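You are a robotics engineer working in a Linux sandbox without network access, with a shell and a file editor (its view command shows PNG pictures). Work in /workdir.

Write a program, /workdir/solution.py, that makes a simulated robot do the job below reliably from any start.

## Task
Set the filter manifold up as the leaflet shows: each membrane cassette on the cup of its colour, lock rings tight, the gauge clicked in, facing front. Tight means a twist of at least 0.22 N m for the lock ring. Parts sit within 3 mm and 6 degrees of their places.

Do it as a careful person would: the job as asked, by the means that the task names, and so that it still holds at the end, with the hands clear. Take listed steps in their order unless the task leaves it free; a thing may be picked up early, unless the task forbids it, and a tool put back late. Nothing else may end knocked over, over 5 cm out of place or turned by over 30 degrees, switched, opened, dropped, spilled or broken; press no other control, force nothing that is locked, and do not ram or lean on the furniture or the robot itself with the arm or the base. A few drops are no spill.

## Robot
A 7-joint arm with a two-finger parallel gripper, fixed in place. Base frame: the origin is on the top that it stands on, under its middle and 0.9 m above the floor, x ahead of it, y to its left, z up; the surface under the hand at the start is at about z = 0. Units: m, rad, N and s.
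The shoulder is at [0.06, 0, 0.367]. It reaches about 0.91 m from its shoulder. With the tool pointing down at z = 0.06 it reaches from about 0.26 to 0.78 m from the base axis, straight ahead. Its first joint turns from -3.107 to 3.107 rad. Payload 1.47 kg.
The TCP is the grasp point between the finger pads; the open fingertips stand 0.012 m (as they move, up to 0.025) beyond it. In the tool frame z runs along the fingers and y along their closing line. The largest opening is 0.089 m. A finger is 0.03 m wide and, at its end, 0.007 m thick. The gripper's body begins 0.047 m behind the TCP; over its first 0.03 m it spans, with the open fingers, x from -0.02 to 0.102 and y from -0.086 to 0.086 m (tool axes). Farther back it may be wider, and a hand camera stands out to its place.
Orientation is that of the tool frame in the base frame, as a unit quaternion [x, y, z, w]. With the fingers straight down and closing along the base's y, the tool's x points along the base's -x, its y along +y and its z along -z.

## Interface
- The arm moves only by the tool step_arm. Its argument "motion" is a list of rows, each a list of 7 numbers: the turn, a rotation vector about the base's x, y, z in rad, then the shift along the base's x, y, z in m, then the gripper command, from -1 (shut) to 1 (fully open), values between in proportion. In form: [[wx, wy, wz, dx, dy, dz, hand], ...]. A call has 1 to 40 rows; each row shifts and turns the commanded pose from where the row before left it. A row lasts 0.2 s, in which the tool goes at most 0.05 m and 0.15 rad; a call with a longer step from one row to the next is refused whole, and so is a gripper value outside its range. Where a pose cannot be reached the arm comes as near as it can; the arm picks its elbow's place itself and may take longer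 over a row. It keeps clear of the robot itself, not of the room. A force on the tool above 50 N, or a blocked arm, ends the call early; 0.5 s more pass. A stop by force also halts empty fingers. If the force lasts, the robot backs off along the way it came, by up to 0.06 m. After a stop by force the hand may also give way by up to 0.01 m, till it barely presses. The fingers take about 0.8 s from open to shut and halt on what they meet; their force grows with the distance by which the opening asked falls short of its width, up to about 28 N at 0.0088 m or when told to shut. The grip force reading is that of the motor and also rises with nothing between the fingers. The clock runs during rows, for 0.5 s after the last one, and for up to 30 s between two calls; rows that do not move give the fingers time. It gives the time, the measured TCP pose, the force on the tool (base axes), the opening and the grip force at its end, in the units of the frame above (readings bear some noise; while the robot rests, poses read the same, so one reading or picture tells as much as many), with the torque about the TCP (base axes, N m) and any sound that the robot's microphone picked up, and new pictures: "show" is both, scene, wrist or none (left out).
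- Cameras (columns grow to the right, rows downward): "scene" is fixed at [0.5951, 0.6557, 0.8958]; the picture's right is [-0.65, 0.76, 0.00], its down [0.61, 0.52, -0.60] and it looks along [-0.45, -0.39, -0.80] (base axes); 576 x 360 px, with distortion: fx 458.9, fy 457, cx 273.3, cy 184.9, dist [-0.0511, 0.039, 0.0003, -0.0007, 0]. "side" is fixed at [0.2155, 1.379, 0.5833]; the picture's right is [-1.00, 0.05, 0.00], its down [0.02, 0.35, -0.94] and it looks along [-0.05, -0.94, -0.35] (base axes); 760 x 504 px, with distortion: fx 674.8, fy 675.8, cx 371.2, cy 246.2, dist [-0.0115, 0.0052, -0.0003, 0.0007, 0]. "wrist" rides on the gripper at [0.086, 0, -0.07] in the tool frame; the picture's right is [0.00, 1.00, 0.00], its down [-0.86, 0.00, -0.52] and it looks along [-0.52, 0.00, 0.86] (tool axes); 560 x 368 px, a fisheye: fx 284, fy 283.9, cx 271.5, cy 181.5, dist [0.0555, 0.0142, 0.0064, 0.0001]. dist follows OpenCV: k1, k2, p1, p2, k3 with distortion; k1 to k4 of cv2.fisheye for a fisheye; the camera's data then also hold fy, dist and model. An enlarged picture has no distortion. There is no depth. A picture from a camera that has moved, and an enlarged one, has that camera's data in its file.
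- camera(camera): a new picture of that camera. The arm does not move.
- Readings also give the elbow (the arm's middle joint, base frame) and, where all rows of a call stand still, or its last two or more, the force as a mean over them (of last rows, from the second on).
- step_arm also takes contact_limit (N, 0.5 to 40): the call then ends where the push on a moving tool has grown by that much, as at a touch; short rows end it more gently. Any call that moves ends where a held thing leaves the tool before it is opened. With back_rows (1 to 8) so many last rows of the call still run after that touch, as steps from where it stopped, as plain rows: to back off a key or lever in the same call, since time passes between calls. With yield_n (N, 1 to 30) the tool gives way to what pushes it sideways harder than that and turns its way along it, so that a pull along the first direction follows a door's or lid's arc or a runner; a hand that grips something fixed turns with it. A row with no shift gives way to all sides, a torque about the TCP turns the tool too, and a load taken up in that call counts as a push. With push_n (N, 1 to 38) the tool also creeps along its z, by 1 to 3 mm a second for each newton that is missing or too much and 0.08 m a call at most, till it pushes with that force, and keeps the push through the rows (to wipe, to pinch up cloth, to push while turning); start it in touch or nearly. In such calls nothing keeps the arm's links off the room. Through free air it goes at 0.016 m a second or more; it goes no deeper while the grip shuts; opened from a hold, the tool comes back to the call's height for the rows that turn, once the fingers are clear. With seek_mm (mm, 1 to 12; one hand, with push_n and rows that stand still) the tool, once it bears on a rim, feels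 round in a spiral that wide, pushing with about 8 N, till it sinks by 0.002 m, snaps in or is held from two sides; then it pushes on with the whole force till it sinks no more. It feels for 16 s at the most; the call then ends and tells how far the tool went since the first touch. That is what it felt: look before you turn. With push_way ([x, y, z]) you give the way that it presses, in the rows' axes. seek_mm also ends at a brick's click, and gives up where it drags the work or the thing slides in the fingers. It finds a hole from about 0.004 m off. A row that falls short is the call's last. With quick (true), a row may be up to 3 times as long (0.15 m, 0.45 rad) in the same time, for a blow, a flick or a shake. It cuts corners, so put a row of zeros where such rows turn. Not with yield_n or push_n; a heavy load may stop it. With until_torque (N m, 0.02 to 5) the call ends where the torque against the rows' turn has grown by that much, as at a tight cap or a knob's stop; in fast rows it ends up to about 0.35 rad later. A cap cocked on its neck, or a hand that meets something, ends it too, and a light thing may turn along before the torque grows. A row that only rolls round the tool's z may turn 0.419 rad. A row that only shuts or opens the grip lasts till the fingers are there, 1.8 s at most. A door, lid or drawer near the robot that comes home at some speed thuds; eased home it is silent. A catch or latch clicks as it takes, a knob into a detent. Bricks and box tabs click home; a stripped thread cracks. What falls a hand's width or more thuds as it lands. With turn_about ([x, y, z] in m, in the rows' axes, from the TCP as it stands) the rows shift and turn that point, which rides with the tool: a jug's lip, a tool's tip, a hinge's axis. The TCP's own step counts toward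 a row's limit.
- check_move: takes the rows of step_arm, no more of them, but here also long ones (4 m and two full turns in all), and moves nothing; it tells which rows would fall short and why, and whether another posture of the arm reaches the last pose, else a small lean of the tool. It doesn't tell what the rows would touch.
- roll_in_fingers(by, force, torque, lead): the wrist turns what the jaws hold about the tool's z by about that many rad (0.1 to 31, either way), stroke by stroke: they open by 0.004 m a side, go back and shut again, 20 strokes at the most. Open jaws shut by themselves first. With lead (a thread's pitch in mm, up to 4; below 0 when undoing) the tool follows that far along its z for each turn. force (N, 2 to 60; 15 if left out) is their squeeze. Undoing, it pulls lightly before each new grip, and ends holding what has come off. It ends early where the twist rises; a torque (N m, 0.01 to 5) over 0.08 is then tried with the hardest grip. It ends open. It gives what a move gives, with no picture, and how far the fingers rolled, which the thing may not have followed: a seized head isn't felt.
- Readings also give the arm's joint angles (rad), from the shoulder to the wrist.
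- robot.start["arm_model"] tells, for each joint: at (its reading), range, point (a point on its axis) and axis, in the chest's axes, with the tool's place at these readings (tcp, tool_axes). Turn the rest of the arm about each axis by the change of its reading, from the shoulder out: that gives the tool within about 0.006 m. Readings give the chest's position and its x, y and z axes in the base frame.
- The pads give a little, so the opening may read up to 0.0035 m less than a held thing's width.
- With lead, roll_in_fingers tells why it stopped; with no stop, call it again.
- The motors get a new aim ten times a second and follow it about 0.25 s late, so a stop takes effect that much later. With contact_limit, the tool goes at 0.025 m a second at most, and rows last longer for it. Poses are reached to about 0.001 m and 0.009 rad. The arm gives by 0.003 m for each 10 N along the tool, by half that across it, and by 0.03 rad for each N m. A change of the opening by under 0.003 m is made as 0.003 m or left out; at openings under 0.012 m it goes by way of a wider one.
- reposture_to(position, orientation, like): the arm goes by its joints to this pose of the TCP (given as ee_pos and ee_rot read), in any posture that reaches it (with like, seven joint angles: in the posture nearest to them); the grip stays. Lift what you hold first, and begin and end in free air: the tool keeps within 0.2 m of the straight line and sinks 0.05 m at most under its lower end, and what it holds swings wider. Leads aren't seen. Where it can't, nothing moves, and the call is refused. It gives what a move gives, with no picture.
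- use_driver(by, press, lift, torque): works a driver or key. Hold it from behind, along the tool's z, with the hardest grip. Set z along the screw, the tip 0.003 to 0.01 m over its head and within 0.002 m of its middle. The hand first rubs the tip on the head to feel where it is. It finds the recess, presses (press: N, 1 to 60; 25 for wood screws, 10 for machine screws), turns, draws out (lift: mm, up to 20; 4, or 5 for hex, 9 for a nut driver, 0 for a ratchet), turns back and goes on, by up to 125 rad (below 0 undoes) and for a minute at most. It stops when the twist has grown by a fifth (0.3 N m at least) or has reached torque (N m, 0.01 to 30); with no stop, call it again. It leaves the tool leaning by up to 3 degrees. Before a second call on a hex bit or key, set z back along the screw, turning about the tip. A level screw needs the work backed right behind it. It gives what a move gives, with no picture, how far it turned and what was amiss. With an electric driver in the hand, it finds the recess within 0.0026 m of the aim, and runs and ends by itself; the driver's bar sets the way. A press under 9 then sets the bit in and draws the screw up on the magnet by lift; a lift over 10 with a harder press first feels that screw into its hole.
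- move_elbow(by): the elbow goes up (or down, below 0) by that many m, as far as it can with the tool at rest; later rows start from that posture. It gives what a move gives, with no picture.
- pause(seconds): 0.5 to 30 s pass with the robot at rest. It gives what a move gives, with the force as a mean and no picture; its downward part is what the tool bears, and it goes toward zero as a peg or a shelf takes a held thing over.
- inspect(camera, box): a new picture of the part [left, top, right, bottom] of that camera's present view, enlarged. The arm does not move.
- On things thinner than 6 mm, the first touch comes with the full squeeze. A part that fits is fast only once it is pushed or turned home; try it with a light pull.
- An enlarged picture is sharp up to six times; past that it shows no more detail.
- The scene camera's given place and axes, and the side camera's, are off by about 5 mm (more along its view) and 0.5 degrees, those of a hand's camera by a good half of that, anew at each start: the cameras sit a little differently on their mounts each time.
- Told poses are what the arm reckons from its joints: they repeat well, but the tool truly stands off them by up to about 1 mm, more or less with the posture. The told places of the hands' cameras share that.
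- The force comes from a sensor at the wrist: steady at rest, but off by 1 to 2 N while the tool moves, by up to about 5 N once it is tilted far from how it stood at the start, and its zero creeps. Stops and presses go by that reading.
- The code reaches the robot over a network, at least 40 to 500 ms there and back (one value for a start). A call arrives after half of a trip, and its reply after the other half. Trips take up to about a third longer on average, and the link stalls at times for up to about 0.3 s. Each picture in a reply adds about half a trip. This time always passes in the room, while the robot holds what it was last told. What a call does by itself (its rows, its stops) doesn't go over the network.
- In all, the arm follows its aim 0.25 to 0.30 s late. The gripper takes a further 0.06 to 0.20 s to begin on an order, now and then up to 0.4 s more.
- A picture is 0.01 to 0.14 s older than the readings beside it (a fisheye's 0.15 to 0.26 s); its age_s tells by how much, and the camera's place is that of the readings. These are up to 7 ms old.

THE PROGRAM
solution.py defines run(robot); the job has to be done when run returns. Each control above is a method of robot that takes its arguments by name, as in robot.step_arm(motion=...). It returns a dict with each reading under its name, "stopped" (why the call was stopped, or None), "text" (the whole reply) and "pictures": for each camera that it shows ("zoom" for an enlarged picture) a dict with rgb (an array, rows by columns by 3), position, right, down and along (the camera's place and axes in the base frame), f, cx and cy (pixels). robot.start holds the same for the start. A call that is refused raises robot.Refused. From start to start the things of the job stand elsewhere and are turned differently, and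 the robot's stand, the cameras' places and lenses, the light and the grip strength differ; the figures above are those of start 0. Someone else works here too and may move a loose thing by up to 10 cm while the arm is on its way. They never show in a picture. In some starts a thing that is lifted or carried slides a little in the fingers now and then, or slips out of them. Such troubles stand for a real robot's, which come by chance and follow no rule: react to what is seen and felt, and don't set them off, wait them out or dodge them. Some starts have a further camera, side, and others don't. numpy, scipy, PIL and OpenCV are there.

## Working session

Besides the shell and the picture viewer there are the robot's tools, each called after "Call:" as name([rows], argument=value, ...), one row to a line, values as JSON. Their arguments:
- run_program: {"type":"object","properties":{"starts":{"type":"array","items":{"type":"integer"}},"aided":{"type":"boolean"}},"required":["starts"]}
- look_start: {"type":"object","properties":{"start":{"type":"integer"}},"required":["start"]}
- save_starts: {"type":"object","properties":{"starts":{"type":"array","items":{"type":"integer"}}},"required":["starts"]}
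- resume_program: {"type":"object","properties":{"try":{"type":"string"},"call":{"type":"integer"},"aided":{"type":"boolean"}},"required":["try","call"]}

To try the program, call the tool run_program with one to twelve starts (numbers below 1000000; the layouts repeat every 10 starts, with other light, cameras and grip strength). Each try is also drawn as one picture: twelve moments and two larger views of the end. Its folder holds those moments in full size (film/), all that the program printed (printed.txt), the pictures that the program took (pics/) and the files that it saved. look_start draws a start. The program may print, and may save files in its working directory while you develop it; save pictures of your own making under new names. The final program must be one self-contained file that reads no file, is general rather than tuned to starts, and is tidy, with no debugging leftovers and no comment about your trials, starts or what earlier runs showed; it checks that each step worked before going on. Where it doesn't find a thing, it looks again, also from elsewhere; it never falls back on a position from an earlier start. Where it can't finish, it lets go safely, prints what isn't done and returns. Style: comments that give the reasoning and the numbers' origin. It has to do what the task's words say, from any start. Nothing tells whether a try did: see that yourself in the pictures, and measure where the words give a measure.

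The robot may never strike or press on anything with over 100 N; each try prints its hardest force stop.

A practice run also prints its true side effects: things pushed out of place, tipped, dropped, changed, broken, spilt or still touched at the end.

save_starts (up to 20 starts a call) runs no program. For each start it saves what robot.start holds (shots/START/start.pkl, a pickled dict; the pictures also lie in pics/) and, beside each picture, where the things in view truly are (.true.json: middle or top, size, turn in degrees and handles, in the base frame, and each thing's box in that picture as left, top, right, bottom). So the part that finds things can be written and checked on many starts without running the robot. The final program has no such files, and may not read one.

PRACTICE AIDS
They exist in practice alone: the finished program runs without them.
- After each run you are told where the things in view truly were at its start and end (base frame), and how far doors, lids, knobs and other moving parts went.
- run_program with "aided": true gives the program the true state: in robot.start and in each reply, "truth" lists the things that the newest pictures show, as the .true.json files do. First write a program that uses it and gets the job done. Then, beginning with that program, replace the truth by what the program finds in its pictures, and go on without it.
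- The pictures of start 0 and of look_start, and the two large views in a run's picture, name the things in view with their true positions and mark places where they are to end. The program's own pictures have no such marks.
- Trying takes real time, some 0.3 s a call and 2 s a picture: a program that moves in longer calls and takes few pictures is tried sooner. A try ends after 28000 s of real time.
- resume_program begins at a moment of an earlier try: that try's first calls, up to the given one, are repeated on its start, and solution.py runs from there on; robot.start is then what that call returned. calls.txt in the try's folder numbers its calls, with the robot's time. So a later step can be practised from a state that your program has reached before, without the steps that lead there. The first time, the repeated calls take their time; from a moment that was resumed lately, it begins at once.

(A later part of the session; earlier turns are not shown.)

```bash
cd /workdir && cat src/g_survey.py src/h_eye.py src/i_plan.py
```

```text
# ---------------------------------------------------------------------------------------------
# Finding things in wide pictures.
# ---------------------------------------------------------------------------------------------
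def triangulate(views):
    """Points in space for the printed or patterned spots that two pictures share, and where they were seen from."""
    sift, spots, points = cv2.SIFT_create(contrastThreshold=0.012), [], [np.zeros((0, 6))]
    for view in views:
        keys, marks = sift.detectAndCompute(cv2.cvtColor(view.rgb, cv2.COLOR_RGB2GRAY), None)
        rays = view.rays(np.array([key.pt for key in keys]).reshape(-1, 2))
        free = view.shows(view.eye + 0.2 * rays)
        if free.sum() > 2:
            spots.append((view.eye, rays[free], marks[free]))
    for (eye_a, rays_a, marks_a), (eye_b, rays_b, marks_b) in combinations(spots, 2):
        pairs = np.array([(m.queryIdx, m.trainIdx) for m, n in cv2.BFMatcher().knnMatch(marks_a, marks_b, k=2)
                          if m.distance < 0.85 * n.distance], int).reshape(-1, 2)
        a, b = rays_a[pairs[:, 0]], rays_b[pairs[:, 1]]
        normal, base = np.cross(a, b), eye_b - eye_a
        sine = np.linalg.norm(normal, axis=1) + 1e-9
        depth = np.sum(np.cross(base, b) * normal, 1) / sine ** 2
        meet = (sine > 0.2) & (np.abs(normal @ base) / sine < 5 * MM) & (depth > 0.08) & (depth < 0.8)
        points.append(np.c_[eye_a + depth[:, None] * a, eye_a + 0 * a][meet])
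    return np.hsplit(np.concatenate(points), 2)


def find_leaflets(views):
    """Solids for the leaflets: sheets of 420 x 300 mm that stand on the bench and lean back by 28 degrees."""
    lean, solids = np.radians(28), []
    yaws, lines = np.radians(np.arange(0, 360, 1.5)), np.arange(0.15, 1.0, 0.004)
    points, eyes = triangulate(views)
    left = (points[:, 2] > 0.03) & (points[:, 2] < 0.28)
    while True:
        points, eyes = points[left], eyes[left]
        # For each way of facing, every point votes for the line on which its sheet would stand.
        feet = np.c_[-np.sin(yaws), np.cos(yaws), np.full(len(yaws), -np.tan(lean))] @ points.T
        votes = np.array([np.convolve(np.histogram(row, lines)[0], [1, 2, 3, 2, 1], "same") for row in feet])
        facing, line = np.unravel_index(votes.argmax(), votes.shape)
        frame = pose(turn(2, yaws[facing])) @ pose(turn(0, -lean), [0, lines[line] + 0.002, 0])
        x, y, z = carry(np.linalg.inv(frame), points).T
        along = np.sort(x[np.abs(y) < 0.012])
        if len(along) < 20:
            return solids
        first = along[np.argmax(np.searchsorted(along, along + 0.42) - np.arange(len(along)))]
        sheet = (x >= first) & (x < first + 0.42) & (np.abs(y) < 0.012)
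        low, high = np.percentile(x[sheet], [1, 99])
        unseen = np.clip(0.42 - (high - low), 0.015, 0.06)
        left = (np.abs(y) > 0.05) | (x < low - 0.1) | (x > high + 0.1)
        if np.sum(z[sheet] > 0.11) >= max(8, 0.15 * sheet.sum()):  # only a leaflet is that tall
            solids.append(box(frame, (low - unseen, 0, 0), (high + unseen, 0.1, 0.3), 10 * MM))
            left &= ~blocks(solids[-1], eyes + unit(points - eyes), eyes)  # its look-alike panels give false points


# The bench is mapped in 5 mm cells and searched in squares of 10 x 10 cells, as far as the arm reaches.
MAP = np.stack(np.meshgrid(np.arange(-50, 200), np.arange(-190, 190), [2], indexing="ij"), -1)[:, :, 0] * 5 * MM


def squares(cells):
    return cells.reshape(len(cells) // 10, 10, -1, 10, *cells.shape[2:]).swapaxes(1, 2).reshape(-1, 100, *cells.shape[2:])


SPOTS = squares(MAP).mean(1) * [1, 1, 0]


def clutter(views):
    """How strong the edges are in each cell: under 0.2 on bare bench, over 0.5 on things, NaN if unseen."""
    total, weight = np.zeros(MAP.shape[:2]), np.zeros(MAP.shape[:2])
    for view in views:
        nearness = view.shows(MAP.reshape(-1, 3)).reshape(total.shape) / np.sum((MAP - view.eye) ** 2, -1)
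        strength = sample(view.edges(1.4)[0], view.project(MAP))[..., 0]
        total += nearness * np.minimum(np.sqrt(strength) / 0.08, 1)
        weight += nearness
    return np.where(weight > 0, cv2.GaussianBlur(total / np.maximum(weight, 1e-9), (0, 0), 1.5), np.nan)


def busy_spots(cells):
    return SPOTS[(squares(cells) > 0.35).any(1) & (np.linalg.norm(SPOTS[:, :2] - SHOULDER[:2], axis=1) < 0.9)]


def bare_spots(cells, beside):
    """Spots with 45 mm of bare bench all round, on the same bare stretch as one of the places `beside`."""
    room = cv2.distanceTransform(np.uint8(cells < 0.3), cv2.DIST_L2, 5) * 5 * MM
    stretches = cv2.connectedComponents(np.uint8(room > 0.01))[1]
    near = np.min([np.linalg.norm(MAP - place, axis=-1) for place in beside], 0) < 0.07
    bare = np.isin(stretches, stretches[near]) & (room > 0.045)
    return MAP[::4, ::4][bare[::4, ::4]] * [1, 1, 0]


def shade(views, shape, frame, skin, share=0.25):
    """'red', 'yellow', 'blue', 'dark', 'grey' or 'light'.  Hues lie so far apart that a colour cast doesn't matter."""
    hue, saturation, brightness = paint(views, shape, frame, skin).T
    coloured = (saturation > 0.33) & (brightness > 0.2)
    if coloured.sum() > share * len(hue):
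        return max(COLOURS, key=lambda name: np.cos(np.radians(hue[coloured] - COLOURS[name])).sum())
    return ("dark", "grey", "light")[np.searchsorted([0.28, 0.5], np.median(brightness) if len(hue) else 0.4)]


def best_views(views, point, count):
    seeing = [view for view in views if view.shows(point + grid(0.015, 0.015), 6).mean() > 0.6]
    return sorted(seeing, key=lambda view: view.pixel_size(point))[:count]


def scan(views, shape, middle, rests, spots, suits, most):
    """The best poses of a shape that lies in one of the `rests` at one of the spots and that `suits`."""
    def strongest(found, count):
        kept = []
        for score, frame in sorted(found, key=lambda item: -item[0]):
            apart = [np.linalg.norm(carry(frame - other, [middle, 2 * middle]), axis=1).max() for _, other in kept]
            if len(kept) < count and score > 0.15 and min(apart, default=1) > 0.015 and suits(frame):
                kept.append((score, frame))
        return kept

    found = []
    for spot in spots:
        near = best_views(views, spot + carry(rests[0], [middle])[0], 3)
        found += [climb(near, shape, shifted(rest, spot), [(28, 4)]) for rest in rests]
    return strongest([climb(views, shape, frame, [(6, 2)]) for _, frame in strongest(found, 2 * most)], most)


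def find_manifold(views, spots):
    """The manifold's pose and its cups' colours from barb to port, or None: three coloured bands in a row."""
    def band(frame):  # from above it is a thin sickle, and the camera may still be a few mm off
        return shade(views, CUP_SHAPE, frame, [(21.4, 59), (21.4, 54), (21.4, 49), (25, 49)], share=0.025)

    cups = scan(views, CUP_SHAPE, 0.06 * UP, [pose()], spots, lambda frame: band(frame) in COLOURS, 10)
    rows = []
    for (_, first), (_, second) in permutations(cups, 2):
        span = (second - first)[:3, 3]
        for count in (1, 2):  # the two are neighbours or the two ends
            if abs(np.linalg.norm(span) - count * CUP_SPACING) < 0.012:
                start = pose(turn(2, np.arctan2(span[1], span[0])), first[:3, 3])
                fits = [climb(views, CUP_SHAPE, shifted(start, i * span / count), [(6, 2)]) for i in range(3)]
                colours = [band(at) for _, at in fits]
                if set(colours) == set(COLOURS):
                    rows.append((sum(score for score, _ in fits), [at[:3, 3] for _, at in fits], colours))
    if not rows:
        return None
    _, places, colours = max(rows, key=lambda row: row[0])
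    ways = []
    for step in (1, -1):
        frame = in_line(places[::step])
        port = climb(views, PORT_SHAPE, frame @ pose(place=[PORT_OFFSET, 0, 0]), [(4, 2)])
        brass = shade(views, PORT_SHAPE, port[1], [(7.5, 54.1)]) == "yellow"
        ways.append((port[0] + brass, frame, colours[::step]))
    return max(ways, key=lambda way: way[0])[1:]


# ---------------------------------------------------------------------------------------------
# The wrist camera.
# ---------------------------------------------------------------------------------------------
class Eye:
    """Takes pictures with the arm at rest and measures things in them."""

    def __init__(self, arm, bench):
        self.arm, self.bench = arm, bench
        self.mount = pose()
        self.drifts = []
        self.lens = arm.robot.camera(camera="wrist")["pictures"]["wrist"]

    def view_from(self, tool, opening):
        """The camera as it would stand with the tool there, for working out what it would see."""
        right, down, along, position = (tool @ CAMERA_ON_TOOL)[:3].T
        picture = dict(self.lens, right=right, down=down, along=along, position=position)
        return View(picture, opening, self.mount, self.bench.leaflets)

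    def developed(self, picture):
        """The camera's told place is steadily about 1 mm off the tool's, which is what the arm goes by."""
        self.drifts.append(picture["position"] - (self.arm.tool @ CAMERA_ON_TOOL)[:3, 3])
        picture = dict(picture, position=picture["position"] - np.mean(self.drifts[-20:], 0))
        return View(picture, self.arm.width, self.mount, self.bench.leaflets)

    def wide(self):
        self.arm.rest()
        return self.developed(self.arm.robot.camera(camera="wrist")["pictures"]["wrist"])

    def close(self, point, radius):
        """An enlarged picture of a ball of this radius round a point."""
        self.arm.rest()
        view = self.view_from(self.arm.tool, self.arm.width)
        half = np.clip(1.1 * radius / view.pixel_size(point), 31, 170)  # 31 px: the sixfold limit of detail
        middle = np.clip(view.project(point), half, view.size - half)
        reply = self.arm.robot.inspect(camera="wrist", box=np.r_[middle - half, middle + half].tolist())
        return self.developed(reply["pictures"]["zoom"])

    def calibrate(self, sightings, places):
        """Work out the camera's mount, and the places, from (number of a place, view, where it appeared).

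        A sighting is good to 0.4 mm across the line of sight and 1 mm along it; the mount is told to
        2.5 mm and 0.3 degrees, and things stand on the bench, at z = 0, to the arm's 0.5 mm.
        """
        seen = [(i, view.told, carry(np.linalg.inv(view.frame), [point])[0]) for i, view, point in sightings]

        def unpack(x):
            return nudged(pose(), x[:6] * np.repeat([2.5 * MM, 0.005], 3)), places + x[6:].reshape(-1, 3) * MM

        def misses(x):
            mount, moved = unpack(x)
            found = [x[:6], moved[:, 2] / (0.5 * MM)]
            for i, told, local in seen:
                miss = carry(np.linalg.inv(told @ mount), moved[i:i + 1])[0] - local
                depth = miss @ unit(local) * unit(local)
                found.append(2 * np.arcsinh(((miss - depth) / (0.4 * MM) + depth / MM) / 2))
            return np.concatenate(found)

        self.mount[:], places = unpack(least_squares(misses, np.zeros(6 + places.size)).x)
        return places


def turned(kind, frame, axis, angle):
    """A part's pose after a turn about an axis through its middle."""
    middle = carry(frame, [kind.middle])[0]
    return pose(rotation(angle * axis), middle) @ shifted(frame, -middle)


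def locate(views, kind, frame, reach, others, yaws=(0,)):
    """Measure a part that rests within `reach` mm of a pose, give or take a turn; returns (pose, quality)."""
    upright = kind is not GAUGE and abs(frame[2, 2]) > 0.99
    tries = [climb(views, kind.shape, turned(kind, frame, UP, yaw), [(reach, 1.5), (1.5, 0.5)], others=others)
             for yaw in ((0,) if upright else yaws)]
    frame = max(tries, key=lambda item: item[0])[1]
    return refine(views, kind.shape, frame, freedom(2, 0.7, 0.015, 0 if upright else 0.08), others)


def locate_held(view, kind, frame):
    """Measure a part in the fingers.  Between flat pads it can only slide along them and pitch.

    One picture tells its pose to about 1 mm and 2 degrees, which is no better than the grasp was aimed.
    So a small difference is only half believed; a large one means that the part has slid.
    """
    x, y, z = view.tool[:3, :3].T

    def spread(slide, pitch):
        pivot = np.cross(y, frame[:3, 3] - view.tool[:3, 3] - 0.015 * z)
        return np.array([[*x * slide, 0, 0, 0], [*z * slide, 0, 0, 0], [*y * 0.3 * MM, 0, 0, 0],
                         [*pivot * pitch, *y * pitch], [0, 0, 0, *x * 0.008]]).T

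    kept, quality = refine([view], kind.shape, frame, spread(0.6 * MM, 0.012))
    tries = [climb([view], kind.shape, turned(kind, frame, y, pitch), [(12, 2), (2, 0.7)], np.array([x, z]))
             for pitch in np.radians(range(-30, 31, 5))]
    slid, better = refine([view], kind.shape, max(tries, key=lambda item: item[0])[1], spread(3 * MM, 0.08))
    return slid if better > quality + 0.08 else kept


def lying_rests(kind):
    """All the ways in which a part can lie on the bench but upright, every 15 degrees round."""
    return [kind.resting(turn(2, yaw) @ axes) for axes in kind.rests if axes[2, 2] < 0.99
            for yaw in np.radians(range(0, 360 if axes[2, 2] > -0.99 else 1, 15))]


def dial_side_up(views, frame):
    """The gauge's pose with the white dial, not the black back, on its -y side."""
    case = GAUGE_SHAPE[1].frame
    front, back = (np.sum(paint(views, GAUGE_SHAPE, frame, [(12, z)], case)[:, 2].clip(0, 0.7) - 0.35) for z in (20.1, -0.1))
    return frame if front >= back else frame @ pose(turn(2, np.pi))


# ---------------------------------------------------------------------------------------------
# Choosing grasps.  A grasp is the tool's pose in the part's frame.  The hand may lean about the
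# fingers' closing line by any angle, which serves beside the stand, far out, and for fallen parts.
# ---------------------------------------------------------------------------------------------
FINGER_GAP = 6 * MM  # between a part and each open finger; parts are measured to about 1 mm
RELEASE_GAP = 3.5 * MM  # less will do for letting go, as the part is then midway between them
SQUEEZE = 10 * MM  # asking for 8.8 mm less than a part's width gives the full grip
CLEAR_HEIGHT = 0.095  # the tallest loose part, a funnel, is 75 mm high
YAWS = np.radians(range(0, 360, 15))
SPINS = pose(turn(2, YAWS))


@cache
def grasp_groups(kind):
    """For each hold and lean, the grasps that are firm and leave the palm clear: (hold, grasps, costs)."""
    groups = []
    for hold in kind.holds:
        width = hold.width * MM
        axis = np.arange(*hold.band, 0.5)[:, None] * MM * UP
        for lean in np.radians(range(-150, 151, 15)):
            # The part's axis passes through one of these points of the pad, at any height.
            pads = np.array([(x, 0, -back) for x, back in ((0, 0), (-9, 0), (9, 0), (0, 8), (0, 16))]) * MM
            pads = pads[:1 if lean == 0 else 5] + fingertip(width) * UP
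            step = max(1, np.ptp(hold.band) // 20) * (1 if lean == 0 else 2)
            heights = np.arange(hold.band[0] - 4, hold.band[1], step) * MM
            axes = turn(2, hold.spin) @ turn(1, np.pi + lean)
            grasps = pose(axes, (heights[:, None, None] * UP - pads @ axes.T).reshape(-1, 3))
            x, _, z = np.moveaxis(carry(np.linalg.inv(grasps), axis) - fingertip(width) * UP, -1, 0)
            touch = (np.abs(x) < PAD_HALF_WIDTH - MM) & (z < 0) & (z > 2 * MM - PAD_LENGTH)
            length = touch.sum(1) * 0.5 * MM
            centre = (touch @ axis[:, 2]) / np.maximum(touch.sum(1), 1)
            costs = 1.3 * abs(lean) + 6 * MM / (length + MM) + 8 * np.abs(centre - kind.middle[2])
            costs += 15 * np.abs(np.sum(touch * x, 1)) / np.maximum(touch.sum(1), 1)
            palm = hand_gap(grasps, hand_balls(width + 2 * FINGER_GAP), kind.bulk)
            good = (length >= (9 if hold.width == 40 else 4) * MM) & (palm > 0)
            if good.any():
                groups.append((hold, grasps[good], costs[good]))
    return sorted(groups, key=lambda group: group[2].min())


@dataclass(eq=False)
class Stop:
    """Where a part is picked up or put down: the poses it may have there, and how far it must rise to be free."""
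    frames: np.ndarray
    rise: float = 20 * MM  # the longest stem is 14 mm
    gap: float = RELEASE_GAP
    landmark: tuple = None  # (shape, pose) of what the camera should see there
    seat: Seat = None


def stop_at(kind, frames, **details):
    frames = np.reshape(frames, (-1, 1, 4, 4))
    return Stop((frames if kind is GAUGE else frames @ SPINS).reshape(-1, 4, 4), **details)


def seat_stop(kind, seat):
    rise = (kind.entry - kind.release + 9) * MM
    return stop_at(kind, seat.place_of(kind.release), rise=rise, landmark=(seat.shape, seat.frame), seat=seat)


def part_stop(part):
    return stop_at(part.kind, part.frame, gap=FINGER_GAP, landmark=(part.kind.shape, part.frame))


def way_in(tools, rise):
    """Four poses for each tool pose: hovering over all loose things, halfway, straight above, and itself."""
    above = shifted(tools, rise * UP)
    hover = shifted(above, -max(0.06 - rise, 0.015) * tools[..., :3, 2])
    hover[..., 2, 3] = np.maximum(hover[..., 2, 3], CLEAR_HEIGHT + 0.025)
    return np.stack([hover, (hover + above) / 2, above, tools], -3)


@dataclass(eq=False)
class Leg:
    """The way in to a stop: the tool's poses, the posture at the first of them, and the part's pose at the last."""
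    cost: float
    tools: np.ndarray
    joints: np.ndarray
    frame: np.ndarray


class Planner:
    def __init__(self, arm, eye, bench):
        self.arm, self.eye, self.bench = arm, eye, bench
        self.refused = []  # tool poses that the robot would not go to

    def hand_costs(self, part, hold, grasps, stop, slack=0.0):
        """The ways in for all grasps and all the stop's poses, and what each costs in nearness to other things."""
        solids, balls = self.bench.solids(part), hand_balls(hold.width * MM + 2 * stop.gap)
        ways = way_in(stop.frames @ grasps[:, None], stop.rise)
        # What the part stands on is meant to be close.  The tips stand further out once they have closed.
        foot = stop.frames[0, :3, 3]
        under = [solid for solid in solids if solid is BENCH or solid.distance(foot) < 0.03 and solid not in STAND]
        shut = hand_balls(hold.width * MM)
        costs = np.where(hand_gap(ways[:, :, 3], np.r_[balls, shut[shut[:, 3] == 0]], under) < -slack, np.inf, 0.0)
        free = np.isfinite(costs)
        room = hand_gap(ways[free], balls, [solid for solid in solids if solid not in under]).min(1, initial=1)
        carried = (ways @ np.linalg.inv(grasps)[:, None, None])[free][:, :2]
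        room = np.minimum(room, hand_gap(carried, np.c_[part.kind.corners, 0 * part.kind.corners[:, 0]], solids).min(1) + 0.006)
        costs[free] = 1.5 * crowding(room, 0.012)
        for tool in self.refused:
            costs[np.abs(ways[:, :, 3] - tool).max((-1, -2)) < 0.02] = np.inf
        return ways, costs

    def best_leg(self, part, hold, ways, costs, stop):
        """The best of the ways in for one grasp, counting the arm's posture and the camera's view."""
        opening, best = hold.width * MM + 2 * stop.gap, Leg(np.inf, None, None, None)
        free = np.flatnonzero(np.isfinite(costs))
        rough = costs[free] + rough_postures(ways[free][:, ::3], self.arm.joints)[1].min(-1).max(-1)
        for i, estimate in sorted(zip(free, rough), key=lambda item: item[1])[:10]:
            if estimate >= best.cost:
                break
            cost, joints = posture_path(ways[i], hand_balls(opening), self.bench.solids(part), self.arm.joints)
            if np.isfinite(cost) and stop.landmark:
                others = self.bench.shapes(stop.frames[0, :3, 3], stop.landmark[1])
                share = self.eye.view_from(ways[i, 0], opening).outline(*stop.landmark, 5 * MM, others)[2]
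                cost += 3 * max(0.8 - share, 0)
            if cost + costs[i] < best.cost:
                best = Leg(cost + costs[i], ways[i], joints[0], stop.frames[i])
        return best

    def leg(self, part, hold, grasp, stop):
        """The way to put a held part down at a stop, or None.  It may have slid, so the tips may just touch there."""
        ways, costs = self.hand_costs(part, hold, grasp[None], stop, slack=3.5 * MM)
        leg = self.best_leg(part, hold, ways[0], costs[0], stop) if np.isfinite(costs).any() else None
        return leg if leg and np.isfinite(leg.cost) else None

    def transfer(self, part, start, goal):
        """The best grasp that serves at both stops, as (hold, grasp, leg at the start), or None."""
        best, least = None, np.inf
        for hold, grasps, costs in grasp_groups(part.kind):
            if least < costs.min() + 1.0:  # two legs cost about 1 at the best
                break
            ends = []
            for stop in (start, goal):
                ways, more = self.hand_costs(part, hold, grasps, stop)
                free = np.isfinite(more).any(1)
                ends = [(w[free], m[free], s) for w, m, s in ends + [(ways, more, stop)]]
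                grasps, costs = grasps[free], costs[free]
                if not free.any():
                    break
            # A higher grasp often clears more turns of the hand, and so more postures of the arm.
            promise = costs + sum(more.min(1, initial=9) + np.isinf(more).mean(1) for _, more, _ in ends)
            widest = np.argsort(sum(np.isinf(more).mean(1) for _, more, _ in ends) + 0.01 * costs)
            for i in dict.fromkeys([*np.argsort(promise)[:1], *widest[:1]]):
                first = self.best_leg(part, hold, ends[0][0][i], ends[0][1][i], start)
                if costs[i] + first.cost < least:
                    total = costs[i] + first.cost + self.best_leg(part, hold, ends[1][0][i], ends[1][1][i], goal).cost
                    if total < least:
                        best, least = (hold, grasps[i], first), total
        return best

    def parking(self, part, goal=None):
        """Stops at which to put a part down, those from which it can go on to the goal first."""
        kind, things = part.kind, self.bench.things(part) + self.bench.leaflets + STAND
        places = np.r_[self.bench.bare, np.reshape(self.bench.holes, (-1, 3))] 
        stops = []
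        if kind.in_rack:
            others = [other.frame[:3, 3] for other in self.bench.loose]
            for hole in sorted(self.bench.holes, key=lambda hole: abs(np.linalg.norm(hole[:2] - SHOULDER[:2]) - 0.45)):
                if all(np.linalg.norm(hole - other) > 0.02 for other in others):
                    stops.append(stop_at(kind, pose(turn(2, YAWS if kind is GAUGE else 0), hole + kind.in_rack * MM * UP)))
        return stops

    def stroke(self, seat):
        """The longest turn of an upright hand round a lock ring, as (tool pose at its start, angle, hover posture).

        The pads take the ring's top 7 mm, which keeps the palm 2 mm above the funnel with the ring home.
        """
        opening = RING.holds[0].width * MM + 2 * FINGER_GAP
        balls, solids = hand_balls(opening), self.bench.solids()
        tools = seat.place_of(RING.seat + 24) @ SPINS[::-1] @ pose(turn(1, np.pi), fingertip(RING.holds[0].width * MM) * UP)
        costs = crowding(hand_gap(tools, balls, [s for s in solids if s.distance(seat.place_of(100)[:3, 3]) > 0.01]), 0.008)
        for tool in self.refused:
            costs[np.abs(tools - tool).max((-1, -2)) < 0.02] = np.inf
        options = []
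        for steps in (12, 9, 6, 4, 2):
            for first in range(len(tools)):
                turns = np.arange(first, first + steps + 1) % len(tools)
                if np.isfinite(costs[turns]).all():
                    path = np.array([shifted(tools[first], 0.075 * UP), *tools[turns]])
                    cost, joints = posture_path(path, balls, solids, self.arm.joints)
                    options.append((cost + costs[turns].max() + 6 / steps, first, steps, joints))
            best = min(options, key=lambda option: option[0], default=[np.inf])
            if best[0] < 6 / steps + 1.5:
                break
        return (tools[best[1]], np.radians(15 * best[2]), best[3][0]) if np.isfinite(best[0]) else None
```

```bash
cd /workdir && cat src/j_scout.py src/k_job.py dev/wrap.py dev/env.py
```

```text
# ---------------------------------------------------------------------------------------------
# Taking stock of the bench.
# ---------------------------------------------------------------------------------------------
SWEEP_HEIGHT = 0.31  # keeps the fingertips 30 mm above a leaflet that hasn't been found yet


def stations(point):
    """Tool poses that have the camera look at a point from all round, 40 degrees off the vertical:
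    steep enough to see past neighbours, flat enough to show a clear funnel's lines apart."""
    level = SPINS[::2, :3, :3] @ turn(1, np.pi)
    sight = level @ [-np.sin(0.7), 0, np.cos(0.7)]
    return np.concatenate([pose(axes, point - distance * sight - axes @ CAMERA_ON_TOOL[:3, 3])
                           for axes in (level, level @ turn(1, -0.35)) for distance in (0.25, 0.32)])


class Scout:
    def __init__(self, arm, eye, bench):
        self.arm, self.eye, self.bench = arm, eye, bench
        self.first_clutter = None

    def go_to(self, tool, floor=CLEAR_HEIGHT):
        balls, solids = hand_balls(self.arm.opening), self.bench.solids()
        cost, joints = posture_path(tool[None], balls, solids, self.arm.joints)
        return np.isfinite(cost) and self.arm.travel(joints[0], balls, solids, floor)

    def sweep(self, aside):
        """Wide pictures of all that the arm reaches: an arc looking inward at the stand, then one looking out."""
        self.arm.grip(FULL_OPENING)
        arcs = [(bearing, 0.33, np.pi) for bearing in range(-80, 81, 40)]
        arcs += [(bearing, 0.36, 0.2) for bearing in np.linspace(90, -90, 9)]
        views = []
        for bearing, radius, spin in arcs:
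            way = turn(2, np.radians(bearing + aside))
            tool = pose(way @ turn(2, spin) @ turn(1, np.pi), way @ [radius, 0, SWEEP_HEIGHT] + [SHOULDER[0], 0, 0])
            if self.go_to(tool, SWEEP_HEIGHT - 0.025):
                views.append(self.eye.wide())
        return views

    def face(self, shape, frame, middle, earlier):
        """Go to where the camera sees a shape well, from another side than in the `earlier` views."""
        balls, solids = hand_balls(self.arm.opening), self.bench.solids()
        tools = stations(middle)
        tools = tools[(hand_gap(tools, balls, solids) > 0.01) & (tools[:, 2, 3] > CLEAR_HEIGHT + 0.025)]
        sights = middle - (tools @ CAMERA_ON_TOOL)[:, :3, 3]
        costs = rough_postures(tools, self.arm.joints)[1].min(-1, initial=np.inf) + 6 * np.linalg.norm(sights, axis=1)
        for view in earlier:
            costs += 5 * np.maximum(0.9 - angle_between(sights, middle - view.eye), 0)
        others = self.bench.shapes(middle, frame)
        for i in np.flatnonzero(np.isfinite(costs)):
            costs[i] += 4 * (1 - self.eye.view_from(tools[i], self.arm.opening).outline(shape, frame, 6 * MM, others)[2])
        return any(np.isfinite(costs[i]) and self.go_to(tools[i]) for i in np.argsort(costs)[:6])

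    def calibrate(self):
        """Look at the cups and the port from four sides.  That measures them, and the camera's mount too."""
        seats, sides, shots = self.bench.seats, [], []
        for _ in range(4):
            if self.face(seats[1].shape, seats[1].frame, seats[1].middle, sides):
                sides.append(self.eye.view_from(self.arm.tool, self.arm.opening))
                shots += [(i, self.eye.close(seat.middle, 0.035)) for i, seat in enumerate(seats)
                          if sides[-1].shows(seat.middle + grid(0.02, 0.02), 10).mean() > 0.8]
        for reach in (9, 2):
            sightings = []
            for i, view in shots:
                shape, others = seats[i].shape, self.bench.shapes(seats[i].middle, seats[i].frame)
                _, frame = climb([view], shape, seats[i].frame, [(reach, 1.5), (1.5, 0.5)], view.frame[:3, :2].T, others)
                frame, quality = refine([view], shape, frame, freedom(3, 3, 0), others)
                if quality > 0.55:
                    sightings.append((i, view, frame[:3, 3]))
            if len(sightings) < 6:
                return False
            places = self.eye.calibrate(sightings, np.array([seat.frame[:3, 3] for seat in seats]))
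            self.bench.set_manifold(places, [seat.name for seat in seats])
        return True

    def survey(self):
        """Find the leaflets, the manifold and the parts; if need be, look again from in between."""
        self.arm.move(shifted(self.arm.tool, max(SWEEP_HEIGHT + 0.02 - self.arm.tool[2, 3], 0) * UP), step=0.04)
        views = []
        for aside in (0, 11, -6):
            views += self.sweep(aside)
            self.bench.leaflets[:] = find_leaflets(views[-14:])
            found = find_manifold(views, busy_spots(clutter(views)))
            if found:
                frame, colours = found
                places = carry(frame, np.outer([-CUP_SPACING, 0, CUP_SPACING, PORT_OFFSET], [1, 0, 0]))
                self.bench.set_manifold(places, [*colours, "port"])
                if self.calibrate():
                    self.first_clutter = clutter(views)
                    return self.take_stock(views, self.first_clutter, fallen=False)
        raise Failed("the manifold was not found")

    def search(self, attempt):
        """Look over the bench again: first where it has changed, then everywhere and from in between."""
        views = self.sweep((0, 11, -6)[attempt % 3])
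        for part in list(self.bench.loose):
            near = best_views(views, part.middle, 3)
            others = self.bench.shapes(part.middle, part.frame)
            if near and climb(near, part.kind.shape, part.frame, [(2, 2)], others=others)[0] < 0.22:
                self.bench.loose.remove(part)
        cells = clutter(views)
        self.take_stock(views, cells if attempt else cells - self.first_clutter + 0.15, fallen=True)

    def take_stock(self, views, cells, fallen):
        """Look for the parts that aren't accounted for.  The plainest to see come first, and rule out their places."""
        for kind in (CASSETTE, RING, SUPPORT, GAUGE, FUNNEL):
            missing = self.bench.missing(kind)
            for frame in self.candidates(views, kind, busy_spots(cells), fallen, missing + 3) if missing else ():
                if self.bench.missing(kind) and self.vacant(kind, frame):
                    self.confirm(kind, frame)
        parts = [part.frame[:3, 3] for part in self.bench.loose]
        self.bench.bare = bare_spots(clutter(views), parts + [seat.frame[:3, 3] for seat in self.bench.seats])

    def vacant(self, kind, frame):
        middle = carry(frame, [kind.middle])[0]
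        return (all(solid.distance(middle) > 0 for solid in self.bench.things() + self.bench.leaflets + STAND[:2])
                and all(np.linalg.norm((part.middle - middle)[:2]) > 0.02 for part in self.bench.loose))

    def candidates(self, views, kind, spots, fallen, most):
        def suits(frame):
            return self.vacant(kind, frame) and shade(views, kind.shape, frame, kind.skin) in kind.shades

        rests = [pose(turn(2, yaw), kind.in_rack * MM * UP) for yaw in (YAWS[:12] if kind is GAUGE else [0])]
        if kind is GAUGE and len(self.bench.holes) > 1 and not fallen:
            row = [2 * a - b for a, b in permutations(self.bench.holes, 2) if np.linalg.norm(a - b) < 1.2 * HOLE_SPACING]
            spots = row or spots
        if fallen:
            rests += lying_rests(kind)
        return [frame for _, frame in scan(views, kind.shape, kind.middle, rests, spots, suits, most)]

    def confirm(self, kind, frame):
        """Look closely at what may be a part, from a second side if in doubt, and note it if it is one."""
        views, middle = [], carry(frame, [kind.middle])[0]
        others = self.bench.shapes(middle)
        while len(views) < 2 and self.face(kind.shape, frame, middle, views):
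            views.append(self.eye.close(middle, kind.size + 0.012))
            found, quality = locate(views, kind, frame, 6, others, np.radians(range(-16, 17, 8)))
            colour = shade(views, kind.shape, found, kind.skin)
            if quality > kind.clarity * (1 if len(views) == 2 else 1.25) and colour in kind.shades:
                self.bench.add(Part(kind, dial_side_up(views, found) if kind is GAUGE else found, colour))
                return


# ---------------------------------------------------------------------------------------------
# Picking, putting and tightening.
# ---------------------------------------------------------------------------------------------
TOUCH = 7.0  # N; the force reading wanders by 2 N while the tool moves
TIGHT = 0.42  # N m; well over the 0.22 asked for, as readings scatter, and under the 0.55 that the pads can pass on


@dataclass(eq=False)
class Held:
    part: Part
    hold: Hold
    grasp: np.ndarray


class Job:
    def __init__(self, robot):
        self.bench = Bench()
        self.arm = Arm(robot)
        self.eye = Eye(self.arm, self.bench)
        self.scout = Scout(self.arm, self.eye, self.bench)
        self.planner = Planner(self.arm, self.eye, self.bench)
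        self.held = None
        self.way_out = []  # tool poses that lead from where the hand works back into free air

    def travel(self, joints):
        balls = hand_balls(self.arm.opening)
        if self.held:
            corners = carry(np.linalg.inv(self.held.grasp), self.held.part.kind.corners)
            balls = np.r_[balls, np.c_[corners, np.zeros(len(corners))]]
        if not self.arm.travel(joints, balls, self.bench.solids(), CLEAR_HEIGHT):
            self.planner.refused.append(link_frames(joints)[-1])
            raise Failed("the arm found no way there")

    def go_in(self, tools, step=4 * MM):
        """From the hover down to the last pose, feeling for contact; returns how far short it stopped."""
        self.way_out = [tools[-2], tools[0]]
        if self.arm.move(tools[-2], step=5 * MM, contact_limit=TOUCH):
            self.arm.move(tools[-1], step=step, contact_limit=TOUCH)
        return self.arm.tool[2, 3] - tools[-1][2, 3]

    def go_out(self):
        while self.way_out:
            if self.arm.tool[2, 3] < self.way_out[0][2, 3] - MM:
                self.arm.move(self.way_out[0], step=8 * MM)
            del self.way_out[0]

    def squeeze(self, hold):
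        self.arm.grip(hold.width * MM - SQUEEZE)
        if abs(self.arm.width - hold.width * MM) > 4 * MM:  # the pads give by up to 3.5 mm
            self.arm.grip(hold.width * MM + 2 * FINGER_GAP)
            raise Failed("the fingers did not close on the part")

    def let_go(self):
        hold, self.held, self.arm.holding = self.held.hold, None, None
        self.arm.grip(hold.width * MM + 2 * RELEASE_GAP)

    def measure_part(self, part):
        """Measure a loose part from the hover; returns the change of its pose."""
        view = self.eye.close(part.middle, part.kind.size + 0.012)
        others = self.bench.shapes(part.middle, part.frame)
        frame, quality = locate([view], part.kind, part.frame, 9, others, np.radians([0, -8, 8]))
        if quality < part.kind.clarity or shade([view], part.kind.shape, frame, part.kind.skin) not in part.kind.shades:
            self.bench.loose.remove(part)
            raise Failed("the part is no longer where it was")
        change, part.frame = frame @ np.linalg.inv(part.frame), frame
        return change

    def measure_grasp(self):
        """Measure the part in the fingers.  Between flat pads it can only slide along them and pitch."""
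        kind, grasp = self.held.part.kind, self.held.grasp
        view = self.eye.close(carry(self.arm.tool @ np.linalg.inv(grasp), [kind.middle])[0], kind.size + 0.01)
        self.held.grasp = np.linalg.inv(locate_held(view, kind, view.tool @ np.linalg.inv(grasp))) @ view.tool

    def measure_seat(self, seat):
        """Measure a seat from the posture in which the arm will serve it, so that the arm's own error cancels."""
        view = self.eye.close(seat.middle, seat.size + 0.008)
        others = self.bench.shapes(seat.middle, seat.frame)
        if self.held:
            others.append((self.held.part.kind.shape, view.tool @ np.linalg.inv(self.held.grasp)))
        _, frame = climb([view], seat.shape, seat.frame, [(3, 0.75)], others=others)
        frame, quality = refine([view], seat.shape, frame, freedom(1.5, 0.5, 0), others)
        if quality < 0.35:
            raise Failed("the seat is not where it was")
        seat.frame = frame

    def pick(self, part, goal):
        """Take a part in a grasp that also serves at the goal; False if there is no such grasp."""
        for _ in range(6):
            plan = self.planner.transfer(part, part_stop(part), goal)
            if not plan:
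                return False
            hold, grasp, leg = plan
            self.arm.grip(hold.width * MM + 2 * FINGER_GAP)
            self.travel(leg.joints)
            tools = self.measure_part(part) @ leg.tools
            if np.abs(tools - leg.tools)[-1, :3, 3].max() > 3 * MM:
                continue
            if not self.arm.reaches(tools[2:]):
                self.planner.refused.append(leg.tools[-1])
                continue
            if self.go_in(tools) > 2 * MM:
                raise Failed("the fingers met something on the way to the part")
            self.squeeze(hold)
            self.bench.loose.remove(part)
            self.held, self.arm.holding = Held(part, hold, grasp), self.arm.width
            self.go_out()
            self.measure_grasp()
            return True
        raise Failed("the part could not be reached")

    def bring(self, stop):
        """Carry the held part over a stop; returns the way in and the pose that the part will have there."""
        for _ in range(6):
            leg = self.planner.leg(self.held.part, self.held.hold, self.held.grasp, stop)
            if not leg:
                raise Failed("the part can't be put there as it is held")
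            self.travel(leg.joints)
            self.measure_grasp()
            frame = leg.frame
            if stop.seat:
                self.measure_seat(stop.seat)
                frame = pose(frame[:3, :3], stop.seat.place_of(self.held.part.kind.release)[:3, 3])
            tools = way_in(frame @ self.held.grasp, stop.rise)
            if np.abs((tools - leg.tools)[-1] * [1, 1, 1, 20]).max() > 0.07:  # 4 degrees or 3.5 mm: plan anew
                continue
            if self.arm.reaches(tools[2:]):
                return tools, frame
            self.planner.refused.append(leg.tools[-1])
        raise Failed("the part's place could not be reached")

    def park(self, stop):
        """Put the held part down on the bench or in the rack."""
        tools, frame = self.bring(stop)
        if self.go_in(tools) > 4 * MM:
            raise Failed("the part met something while it was put down")
        part = self.held.part
        self.let_go()
        self.bench.add(Part(part.kind, frame, part.shade))
        self.go_out()

    def insert(self, seat):
        """Lower the held part onto its seat and let go."""
        kind = self.held.part.kind
        for _ in range(3):
            tools, _ = self.bring(seat_stop(kind, seat))
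            tools[-1, 2, 3] -= 1.2 * MM  # to be sure of reaching the seat despite the errors in height
            if self.go_in(tools, 3 * MM) > 1.7 * MM:  # it may stand on a chamfer, which guides it under a firmer push
                self.arm.move(shifted(tools[-1], -2 * MM * UP), step=2 * MM, contact_limit=2 * TOUCH)
            if self.arm.tool[2, 3] - tools[-1, 2, 3] < 4.2 * MM:
                if kind is GAUGE:
                    self.click(tools[-1])
                self.let_go()
                return self.go_out()
            self.go_out()
        raise Failed("the part would not go onto its seat")

    def click(self, tool):
        """Press the gauge home.  It takes up to 20 N, under which the arm gives by 6 mm."""
        self.arm.heard = ""
        self.arm.move(shifted(tool, -9 * MM * UP), step=2 * MM, contact_limit=27)

    def sits(self, kind, seat, height):
        """Whether a part of this kind is seen to sit square on the seat with its foot at about this height."""
        frame = seat.place_of(height)
        middle = carry(frame, [kind.middle])[0]
        view, others = self.eye.close(middle, kind.size + 0.008), self.bench.shapes(middle)
        _, found = climb([view], kind.shape, frame, [(4, 0.5)], UP[None], others)
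        found, quality = refine([view], kind.shape, found, freedom(0.5, 2, 0.04, 0.08 * (kind is GAUGE)), others)
        askew = np.linalg.norm(rotation_vector(found[:3, :3] @ frame[:3, :3].T))
        return quality > 0.8 * kind.clarity and abs(found[2, 3] - frame[2, 3]) < 2 * MM and askew < np.radians(4.5)

    def tighten(self, seat):
        """Screw a lock ring down, stroke by stroke, and nip it up."""
        hold = RING.holds[0]
        opening = hold.width * MM + 2 * RELEASE_GAP
        plan = self.planner.stroke(seat)
        if not plan:
            raise Failed("there is no room to turn the ring")
        start, angle, joints = plan
        self.arm.grip(hold.width * MM + 2 * FINGER_GAP)
        self.travel(joints)
        before = seat.frame
        self.measure_seat(seat)
        start = shifted(start, (seat.frame - before)[:3, 3])
        if self.go_in([shifted(start, 0.075 * UP), shifted(start, 0.03 * UP), start]) > 2 * MM:
            raise Failed("the fingers met something on the way to the ring")
        self.way_out = []

        def turned_by(a, sunk=0.0):
            return pose(turn(2, -a) @ start[:3, :3], start[:3, 3] - sunk * UP)

        def turn_to(a, **limits):
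            """Clockwise from the stroke's start, in two halves so that the way round is never in doubt."""
            now = self.turned(start)
            return all(self.arm.move(turned_by(b), **limits) for b in ((now + a) / 2, a))

        try:
            for _ in range(int(30 / angle)):
                self.arm.rest()
                zero = self.arm.state["ft_torque"][2]
                self.squeeze(hold)
                if not turn_to(angle, step_angle=0.11, until_torque=0.15):
                    break
                self.arm.grip(opening)
                turn_to(0, step_angle=0.4)
            twists = []
            for _ in range(40):
                now = self.turned(start)
                if now > angle - 0.1 or not twists:
                    self.arm.grip(opening)
                    turn_to(0, step_angle=0.4)
                    self.squeeze(hold)
                    now = 0
                self.arm.move(turned_by(now + 0.08))
                twists.append(self.arm.state["ft_torque"][2] - zero)
                if np.mean(([0, 0] + twists)[-3:]) > TIGHT:
                    break
            print("twists", np.round(twists, 2))
        finally:
            self.arm.grip(opening)
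            self.way_out = [shifted(self.arm.aim, 0.075 * UP)]
        self.go_out()

    def turned(self, start):
        """How far the hand has turned clockwise from a pose."""
        return (0.3 - rotation_vector(self.arm.aim[:3, :3] @ start[:3, :3].T)[2]) % (2 * np.pi) - 0.3

    def fetch(self, kind, seat):
        """Get a part for this seat into the hand."""
        for attempt in range(4):
            parts = [part for part in self.bench.loose
                     if part.kind is kind and (kind is not CASSETTE or part.shade == seat.name)]
            if parts:
                break
            self.scout.search(attempt)
        else:
            raise Failed("the part was not found")
        part = max(parts, key=lambda part: np.linalg.norm(part.middle - SHOULDER))
        goal = seat_stop(kind, seat)
        if self.pick(part, goal):
            return
        for stop in self.planner.parking(part, goal):
            if self.pick(part, stop):
                self.park(stop)
                if self.pick(self.bench.loose[-1], goal):
                    return
                break
        raise Failed("no grasp was found that brings the part to its seat")

    def fit(self, kind, seat):
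        for attempt in range(6):
            try:
                if not self.held:
                    self.fetch(kind, seat)
                self.insert(seat)
                if not self.sits(kind, seat, kind.release if kind is RING else kind.seat):
                    raise Failed("the part does not sit right")
                seat.stack.append(kind)
                if kind is RING:
                    self.tighten(seat)
                return
            except Failed as trouble:
                print(f"{kind.name} for the {seat.name} seat: {trouble}")
                if isinstance(trouble, Slipped):
                    self.held = self.arm.holding = None
                self.go_out()
        raise Failed(f"the {kind.name} was not fitted")


def run(robot):
    job = Job(robot)
    job.scout.survey()
    for kind in ORDER:
        for seat in job.bench.seats[3:] if kind is GAUGE else job.bench.seats[:3]:
            job.fit(kind, seat)
    job.arm.move(shifted(job.arm.aim, 0.08 * UP))


# ======== development wrapper ========
import pickle, sys, time, traceback, os
np.set_printoptions(precision=1, suppress=True, linewidth=200)
_LOG = open('log.txt', 'w'); _G = dict(n=0, truth={}, pics=0, last=[], job=None, t=0)
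def log(*a): print(f"[{_G['n']} {_G['t']:.0f}s]", *a, file=_LOG, flush=True)
class _Proxy:
    def __init__(s, r): s._r = r; s.start = r.start; s.Refused = r.Refused
    def __getattr__(s, name):
        f = getattr(s._r, name)
        def call(**k):
            _G['n'] += 1
            if time.process_time() > _G.get('cpu', 600) or _G['n'] > _G.get('calls', 1100): raise RuntimeError('practice limit')
            try: r = f(**k)
            except s.Refused as e: log('REFUSED', name, str(e)[:150]); raise
            _G['t'] = r.get('time_s', _G['t'])
            if r.get('truth'): _G['last'] = r['truth']
            if r.get('stopped') or r.get('heard'): log('  ', name, 'stop:', str(r.get('stopped'))[:60], 'heard', r.get('heard'), 'F', r.get('wrist_force'), 'z', r.get('ee_pos', [0]*3)[2])
            return r
        return call
def _true(frame, shape):
    kind = next((k for k in ORDER if k.shape is shape), None)
    if not kind: return ''
    mid = carry(frame, [kind.middle])[0]
    T = [t for t in _G['last'] if t['name'].endswith(kind.name)]
    if not T: return kind.name
    t = min(T, key=lambda t: np.linalg.norm(mid - t['centre']))
    return f"{kind.name} err {(mid - t['centre']) * 1000} truetilt {t.get('tilt')}"
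_dev = Eye.developed
def _developed(s, picture):
    v = _dev(s, picture); _G['pics'] += 1; v.no = _G['pics']
    who = [f.name for f in traceback.extract_stack()[:-1]][-3:]
    p = dict(picture, position=v.told[:3, 3], w=s.arm.width, mount=s.mount.copy(), truth=_G['last'], who=who, call=_G['n'], tool=s.arm.tool)
    p['rgb'] = cv2.imencode('.png', picture['rgb'])[1]
    pickle.dump(p, open(f'v{v.no:03d}.pkl', 'wb'))
    return v
Eye.developed = _developed
_refine = refine
_FITS = []
def refine(views, shape, frame, spread, others=()):
    f, q = _refine(views, shape, frame, spread, others)
    who = [x.name for x in traceback.extract_stack()[:-1]][-2:]
    _FITS.append(dict(views=[getattr(v, 'no', 0) for v in views], who=who, start=frame, frame=f, q=q, kind=next((k.name for k in ORDER if k.shape is shape), len(shape))))
    if who[-1] != 'calibrate':
        log('   fit', '/'.join(who), [getattr(v, 'no', 0) for v in views], f'q {q:.2f} at', f[:3, 3] * 1000, f'tilt {np.degrees(angle_between(f[:3, 2], UP)):.1f}', _true(f, shape))
    return f, q
def _trace(cls, name, show=lambda s, a, r: ''):
    f = getattr(cls, name)
    def g(s, *a, **k):
        t = time.process_time(); r = f(s, *a, **k)
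        log(name, show(s, a, r), f'({time.process_time() - t:.0f}s)'); return r
    setattr(cls, name, g)
_trace(Eye, 'calibrate', lambda s, a, r: f'{len(a[0])} mount {s.mount[:3, 3] * 1000} {rotation_vector(s.mount[:3, :3]) * 1000} places {(r * 1000).round(1).tolist()}')
_trace(Scout, 'sweep', lambda s, a, r: len(r))
_trace(Scout, 'candidates', lambda s, a, r: f'{a[1].name} spots {len(a[2])} {[(f[:2, 3] * 1000).round().tolist() for f in r]}')
_trace(Scout, 'take_stock', lambda s, a, r: f'missing {[s.bench.missing(k) for k in ORDER]} bare {len(s.bench.bare)} leaflets {len(s.bench.leaflets)}')
_trace(Planner, 'transfer', lambda s, a, r: f'{a[0].kind.name} ' + (f'lean {np.degrees(angle_between(-r[1][:3, 2], UP)):.0f} cost {r[2].cost:.1f}' if r else 'NONE'))
_trace(Job, 'go_in', lambda s, a, r: f"short {r * 1000:.1f} F {s.arm.state['wrist_force']} miss {(s.arm.tool - a[0][-1])[:2, 3] * 1000}")
_trace(Job, 'sits', lambda s, a, r: f'{a[0].name} {a[1].name} {r}')
_trace(Job, 'squeeze', lambda s, a, r: f"w {s.arm.width} F {s.arm.state['wrist_force']}")
_print = print
def print(*a, **k):
    if k.get('file') is None: log('PRINT', *a)
    _print(*a, **k)
_run = run
def run(robot):
    _G['job'] = None
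    try: (globals().get('experiment') or _run)(_Proxy(robot))
    except Exception: log(traceback.format_exc()); _print(traceback.format_exc()[-200:])
    finally: pickle.dump(_FITS, open('fits.pkl', 'wb')); log('cpu', time.process_time())
def _state(job):
    b = job.bench
    return dict(call=_G['n'], mount=job.eye.mount, drifts=job.eye.drifts[-20:], leaflets=[(s.frame, s.half, s.margin) for s in b.leaflets],
                seats=[(s.name, s.frame, [k.name for k in s.stack]) for s in b.seats], loose=[(p.kind.name, p.frame, p.shade) for p in b.loose],
                manifold=b.manifold, holes=b.holes, bare=b.bare, clutter=np.float16(job.scout.first_clutter), joints=job.arm.joints, opening=job.arm.opening,
                held=job.held and (job.held.part.kind.name, job.held.part.frame, job.held.part.shade, job.held.part.kind.holds.index(job.held.hold), job.held.grasp),
                lens={k: v for k, v in job.eye.lens.items() if k != 'rgb'})
def _load(job, S):
    b, K = job.bench, {k.name: k for k in ORDER}
    job.eye.mount[:] = S['mount']; job.eye.drifts = list(S['drifts']); b.leaflets[:] = [Solid(*s) for s in S['leaflets']]
    b.seats = [Seat(n, f, [K[k] for k in st]) for n, f, st in S['seats']]; b.loose = [Part(K[k], f, s) for k, f, s in S['loose']]
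    b.manifold, b.holes, b.bare, job.scout.first_clutter = S['manifold'], S['holes'], S['bare'], np.float64(S['clutter'])
    if S['held']:
        k, f, s, h, g = S['held']; job.held = Held(Part(K[k], f, s), K[k].holds[h], g); job.arm.holding = job.arm.width; job.arm.opening = S['opening']
_fit = Job.fit
def _fit2(s, kind, seat):
    log('=== fit', kind.name, seat.name); pickle.dump(_state(s), open(f"s{_G['n']:04d}.pkl", 'wb')); return _fit(s, kind, seat)
Job.fit = _fit2
_travel = Job.travel
def _travel2(s, joints):
    try: return _travel(s, joints)
    except Failed:
        pickle.dump(dict(_state(s), goal=joints), open(f"noway{_G['n']:04d}.pkl", 'wb')); raise
Job.travel = _travel2
import pickle,glob,json,sys,time
sys.path.insert(0,'/workdir/dev'); from mont import mont; import L
exec(''.join(open(f).read() for f in sorted(glob.glob('/workdir/src/[a-y]_*.py'))))
np.set_printoptions(precision=4,suppress=True,linewidth=200)
def zview(f,mount):
    c=pickle.load(open(f,'rb')); return View(c,c['w'],mount)
def overlay(v,items,k=1,spacing=1.5*MM,others=()):
    im=cv2.resize(v.rgb[...,::-1].copy(),None,fx=k,fy=k,interpolation=cv2.INTER_CUBIC)
    for shape,frame in items:
        P,n,s=v.outline(shape,frame,spacing,others)
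        for u in v.project(P): cv2.circle(im,tuple(int(round(a*8)) for a in (u+.5)*k-.5),8,(0,255,0),-1,cv2.LINE_AA,3)
    return im

def survey(n,mount=None): return [View(p,p['width'],pose() if mount is None else mount) for p in pickle.load(open(L.SURV[n],'rb'))]
def pic(run,no,mount=None):
    d=glob.glob(f'/workdir/runs/{run}*')[0]; p=pickle.load(open(f'{d}/v{no:03d}.pkl','rb')); p['rgb']=cv2.imdecode(p['rgb'],-1)
    v=View(p,p['w'],p['mount'] if mount is None else mount); v.p=p; v.no=no; return v
def fits(run): return pickle.load(open(glob.glob(f'/workdir/runs/{run}*')[0]+'/fits.pkl','rb'))
def show(ims,cols=4,size=380):
    cv2.imwrite('/workdir/dev/v.png',mont([cv2.resize(i,None,fx=size/max(i.shape),fy=size/max(i.shape),interpolation=cv2.INTER_AREA) for i in ims],cols))
KINDS={k.name:k for k in ORDER}
_w=open('/workdir/dev/wrap.py').read(); exec(_w[_w.index('def _load'):_w.index('_fit = Job.fit')])
class _FakeRobot:
    class Refused(Exception): pass
def job_from(f):
    S=pickle.load(open(glob.glob('/workdir/runs/'+f)[0],'rb')); r=_FakeRobot(); t=link_frames(S['joints'])[-1]
    r.start={'ee_pos':t[:3,3],'ee_rot':Rotation.from_matrix(t[:3,:3]).as_quat(),'joint angles':S['joints'],'grip_width':S['opening']}
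    r.camera=lambda camera:{'pictures':{'wrist':dict(S['lens'],rgb=np.zeros((368,560,3),np.uint8))}}
    j=Job(r); _load(j,S); return j,S
```

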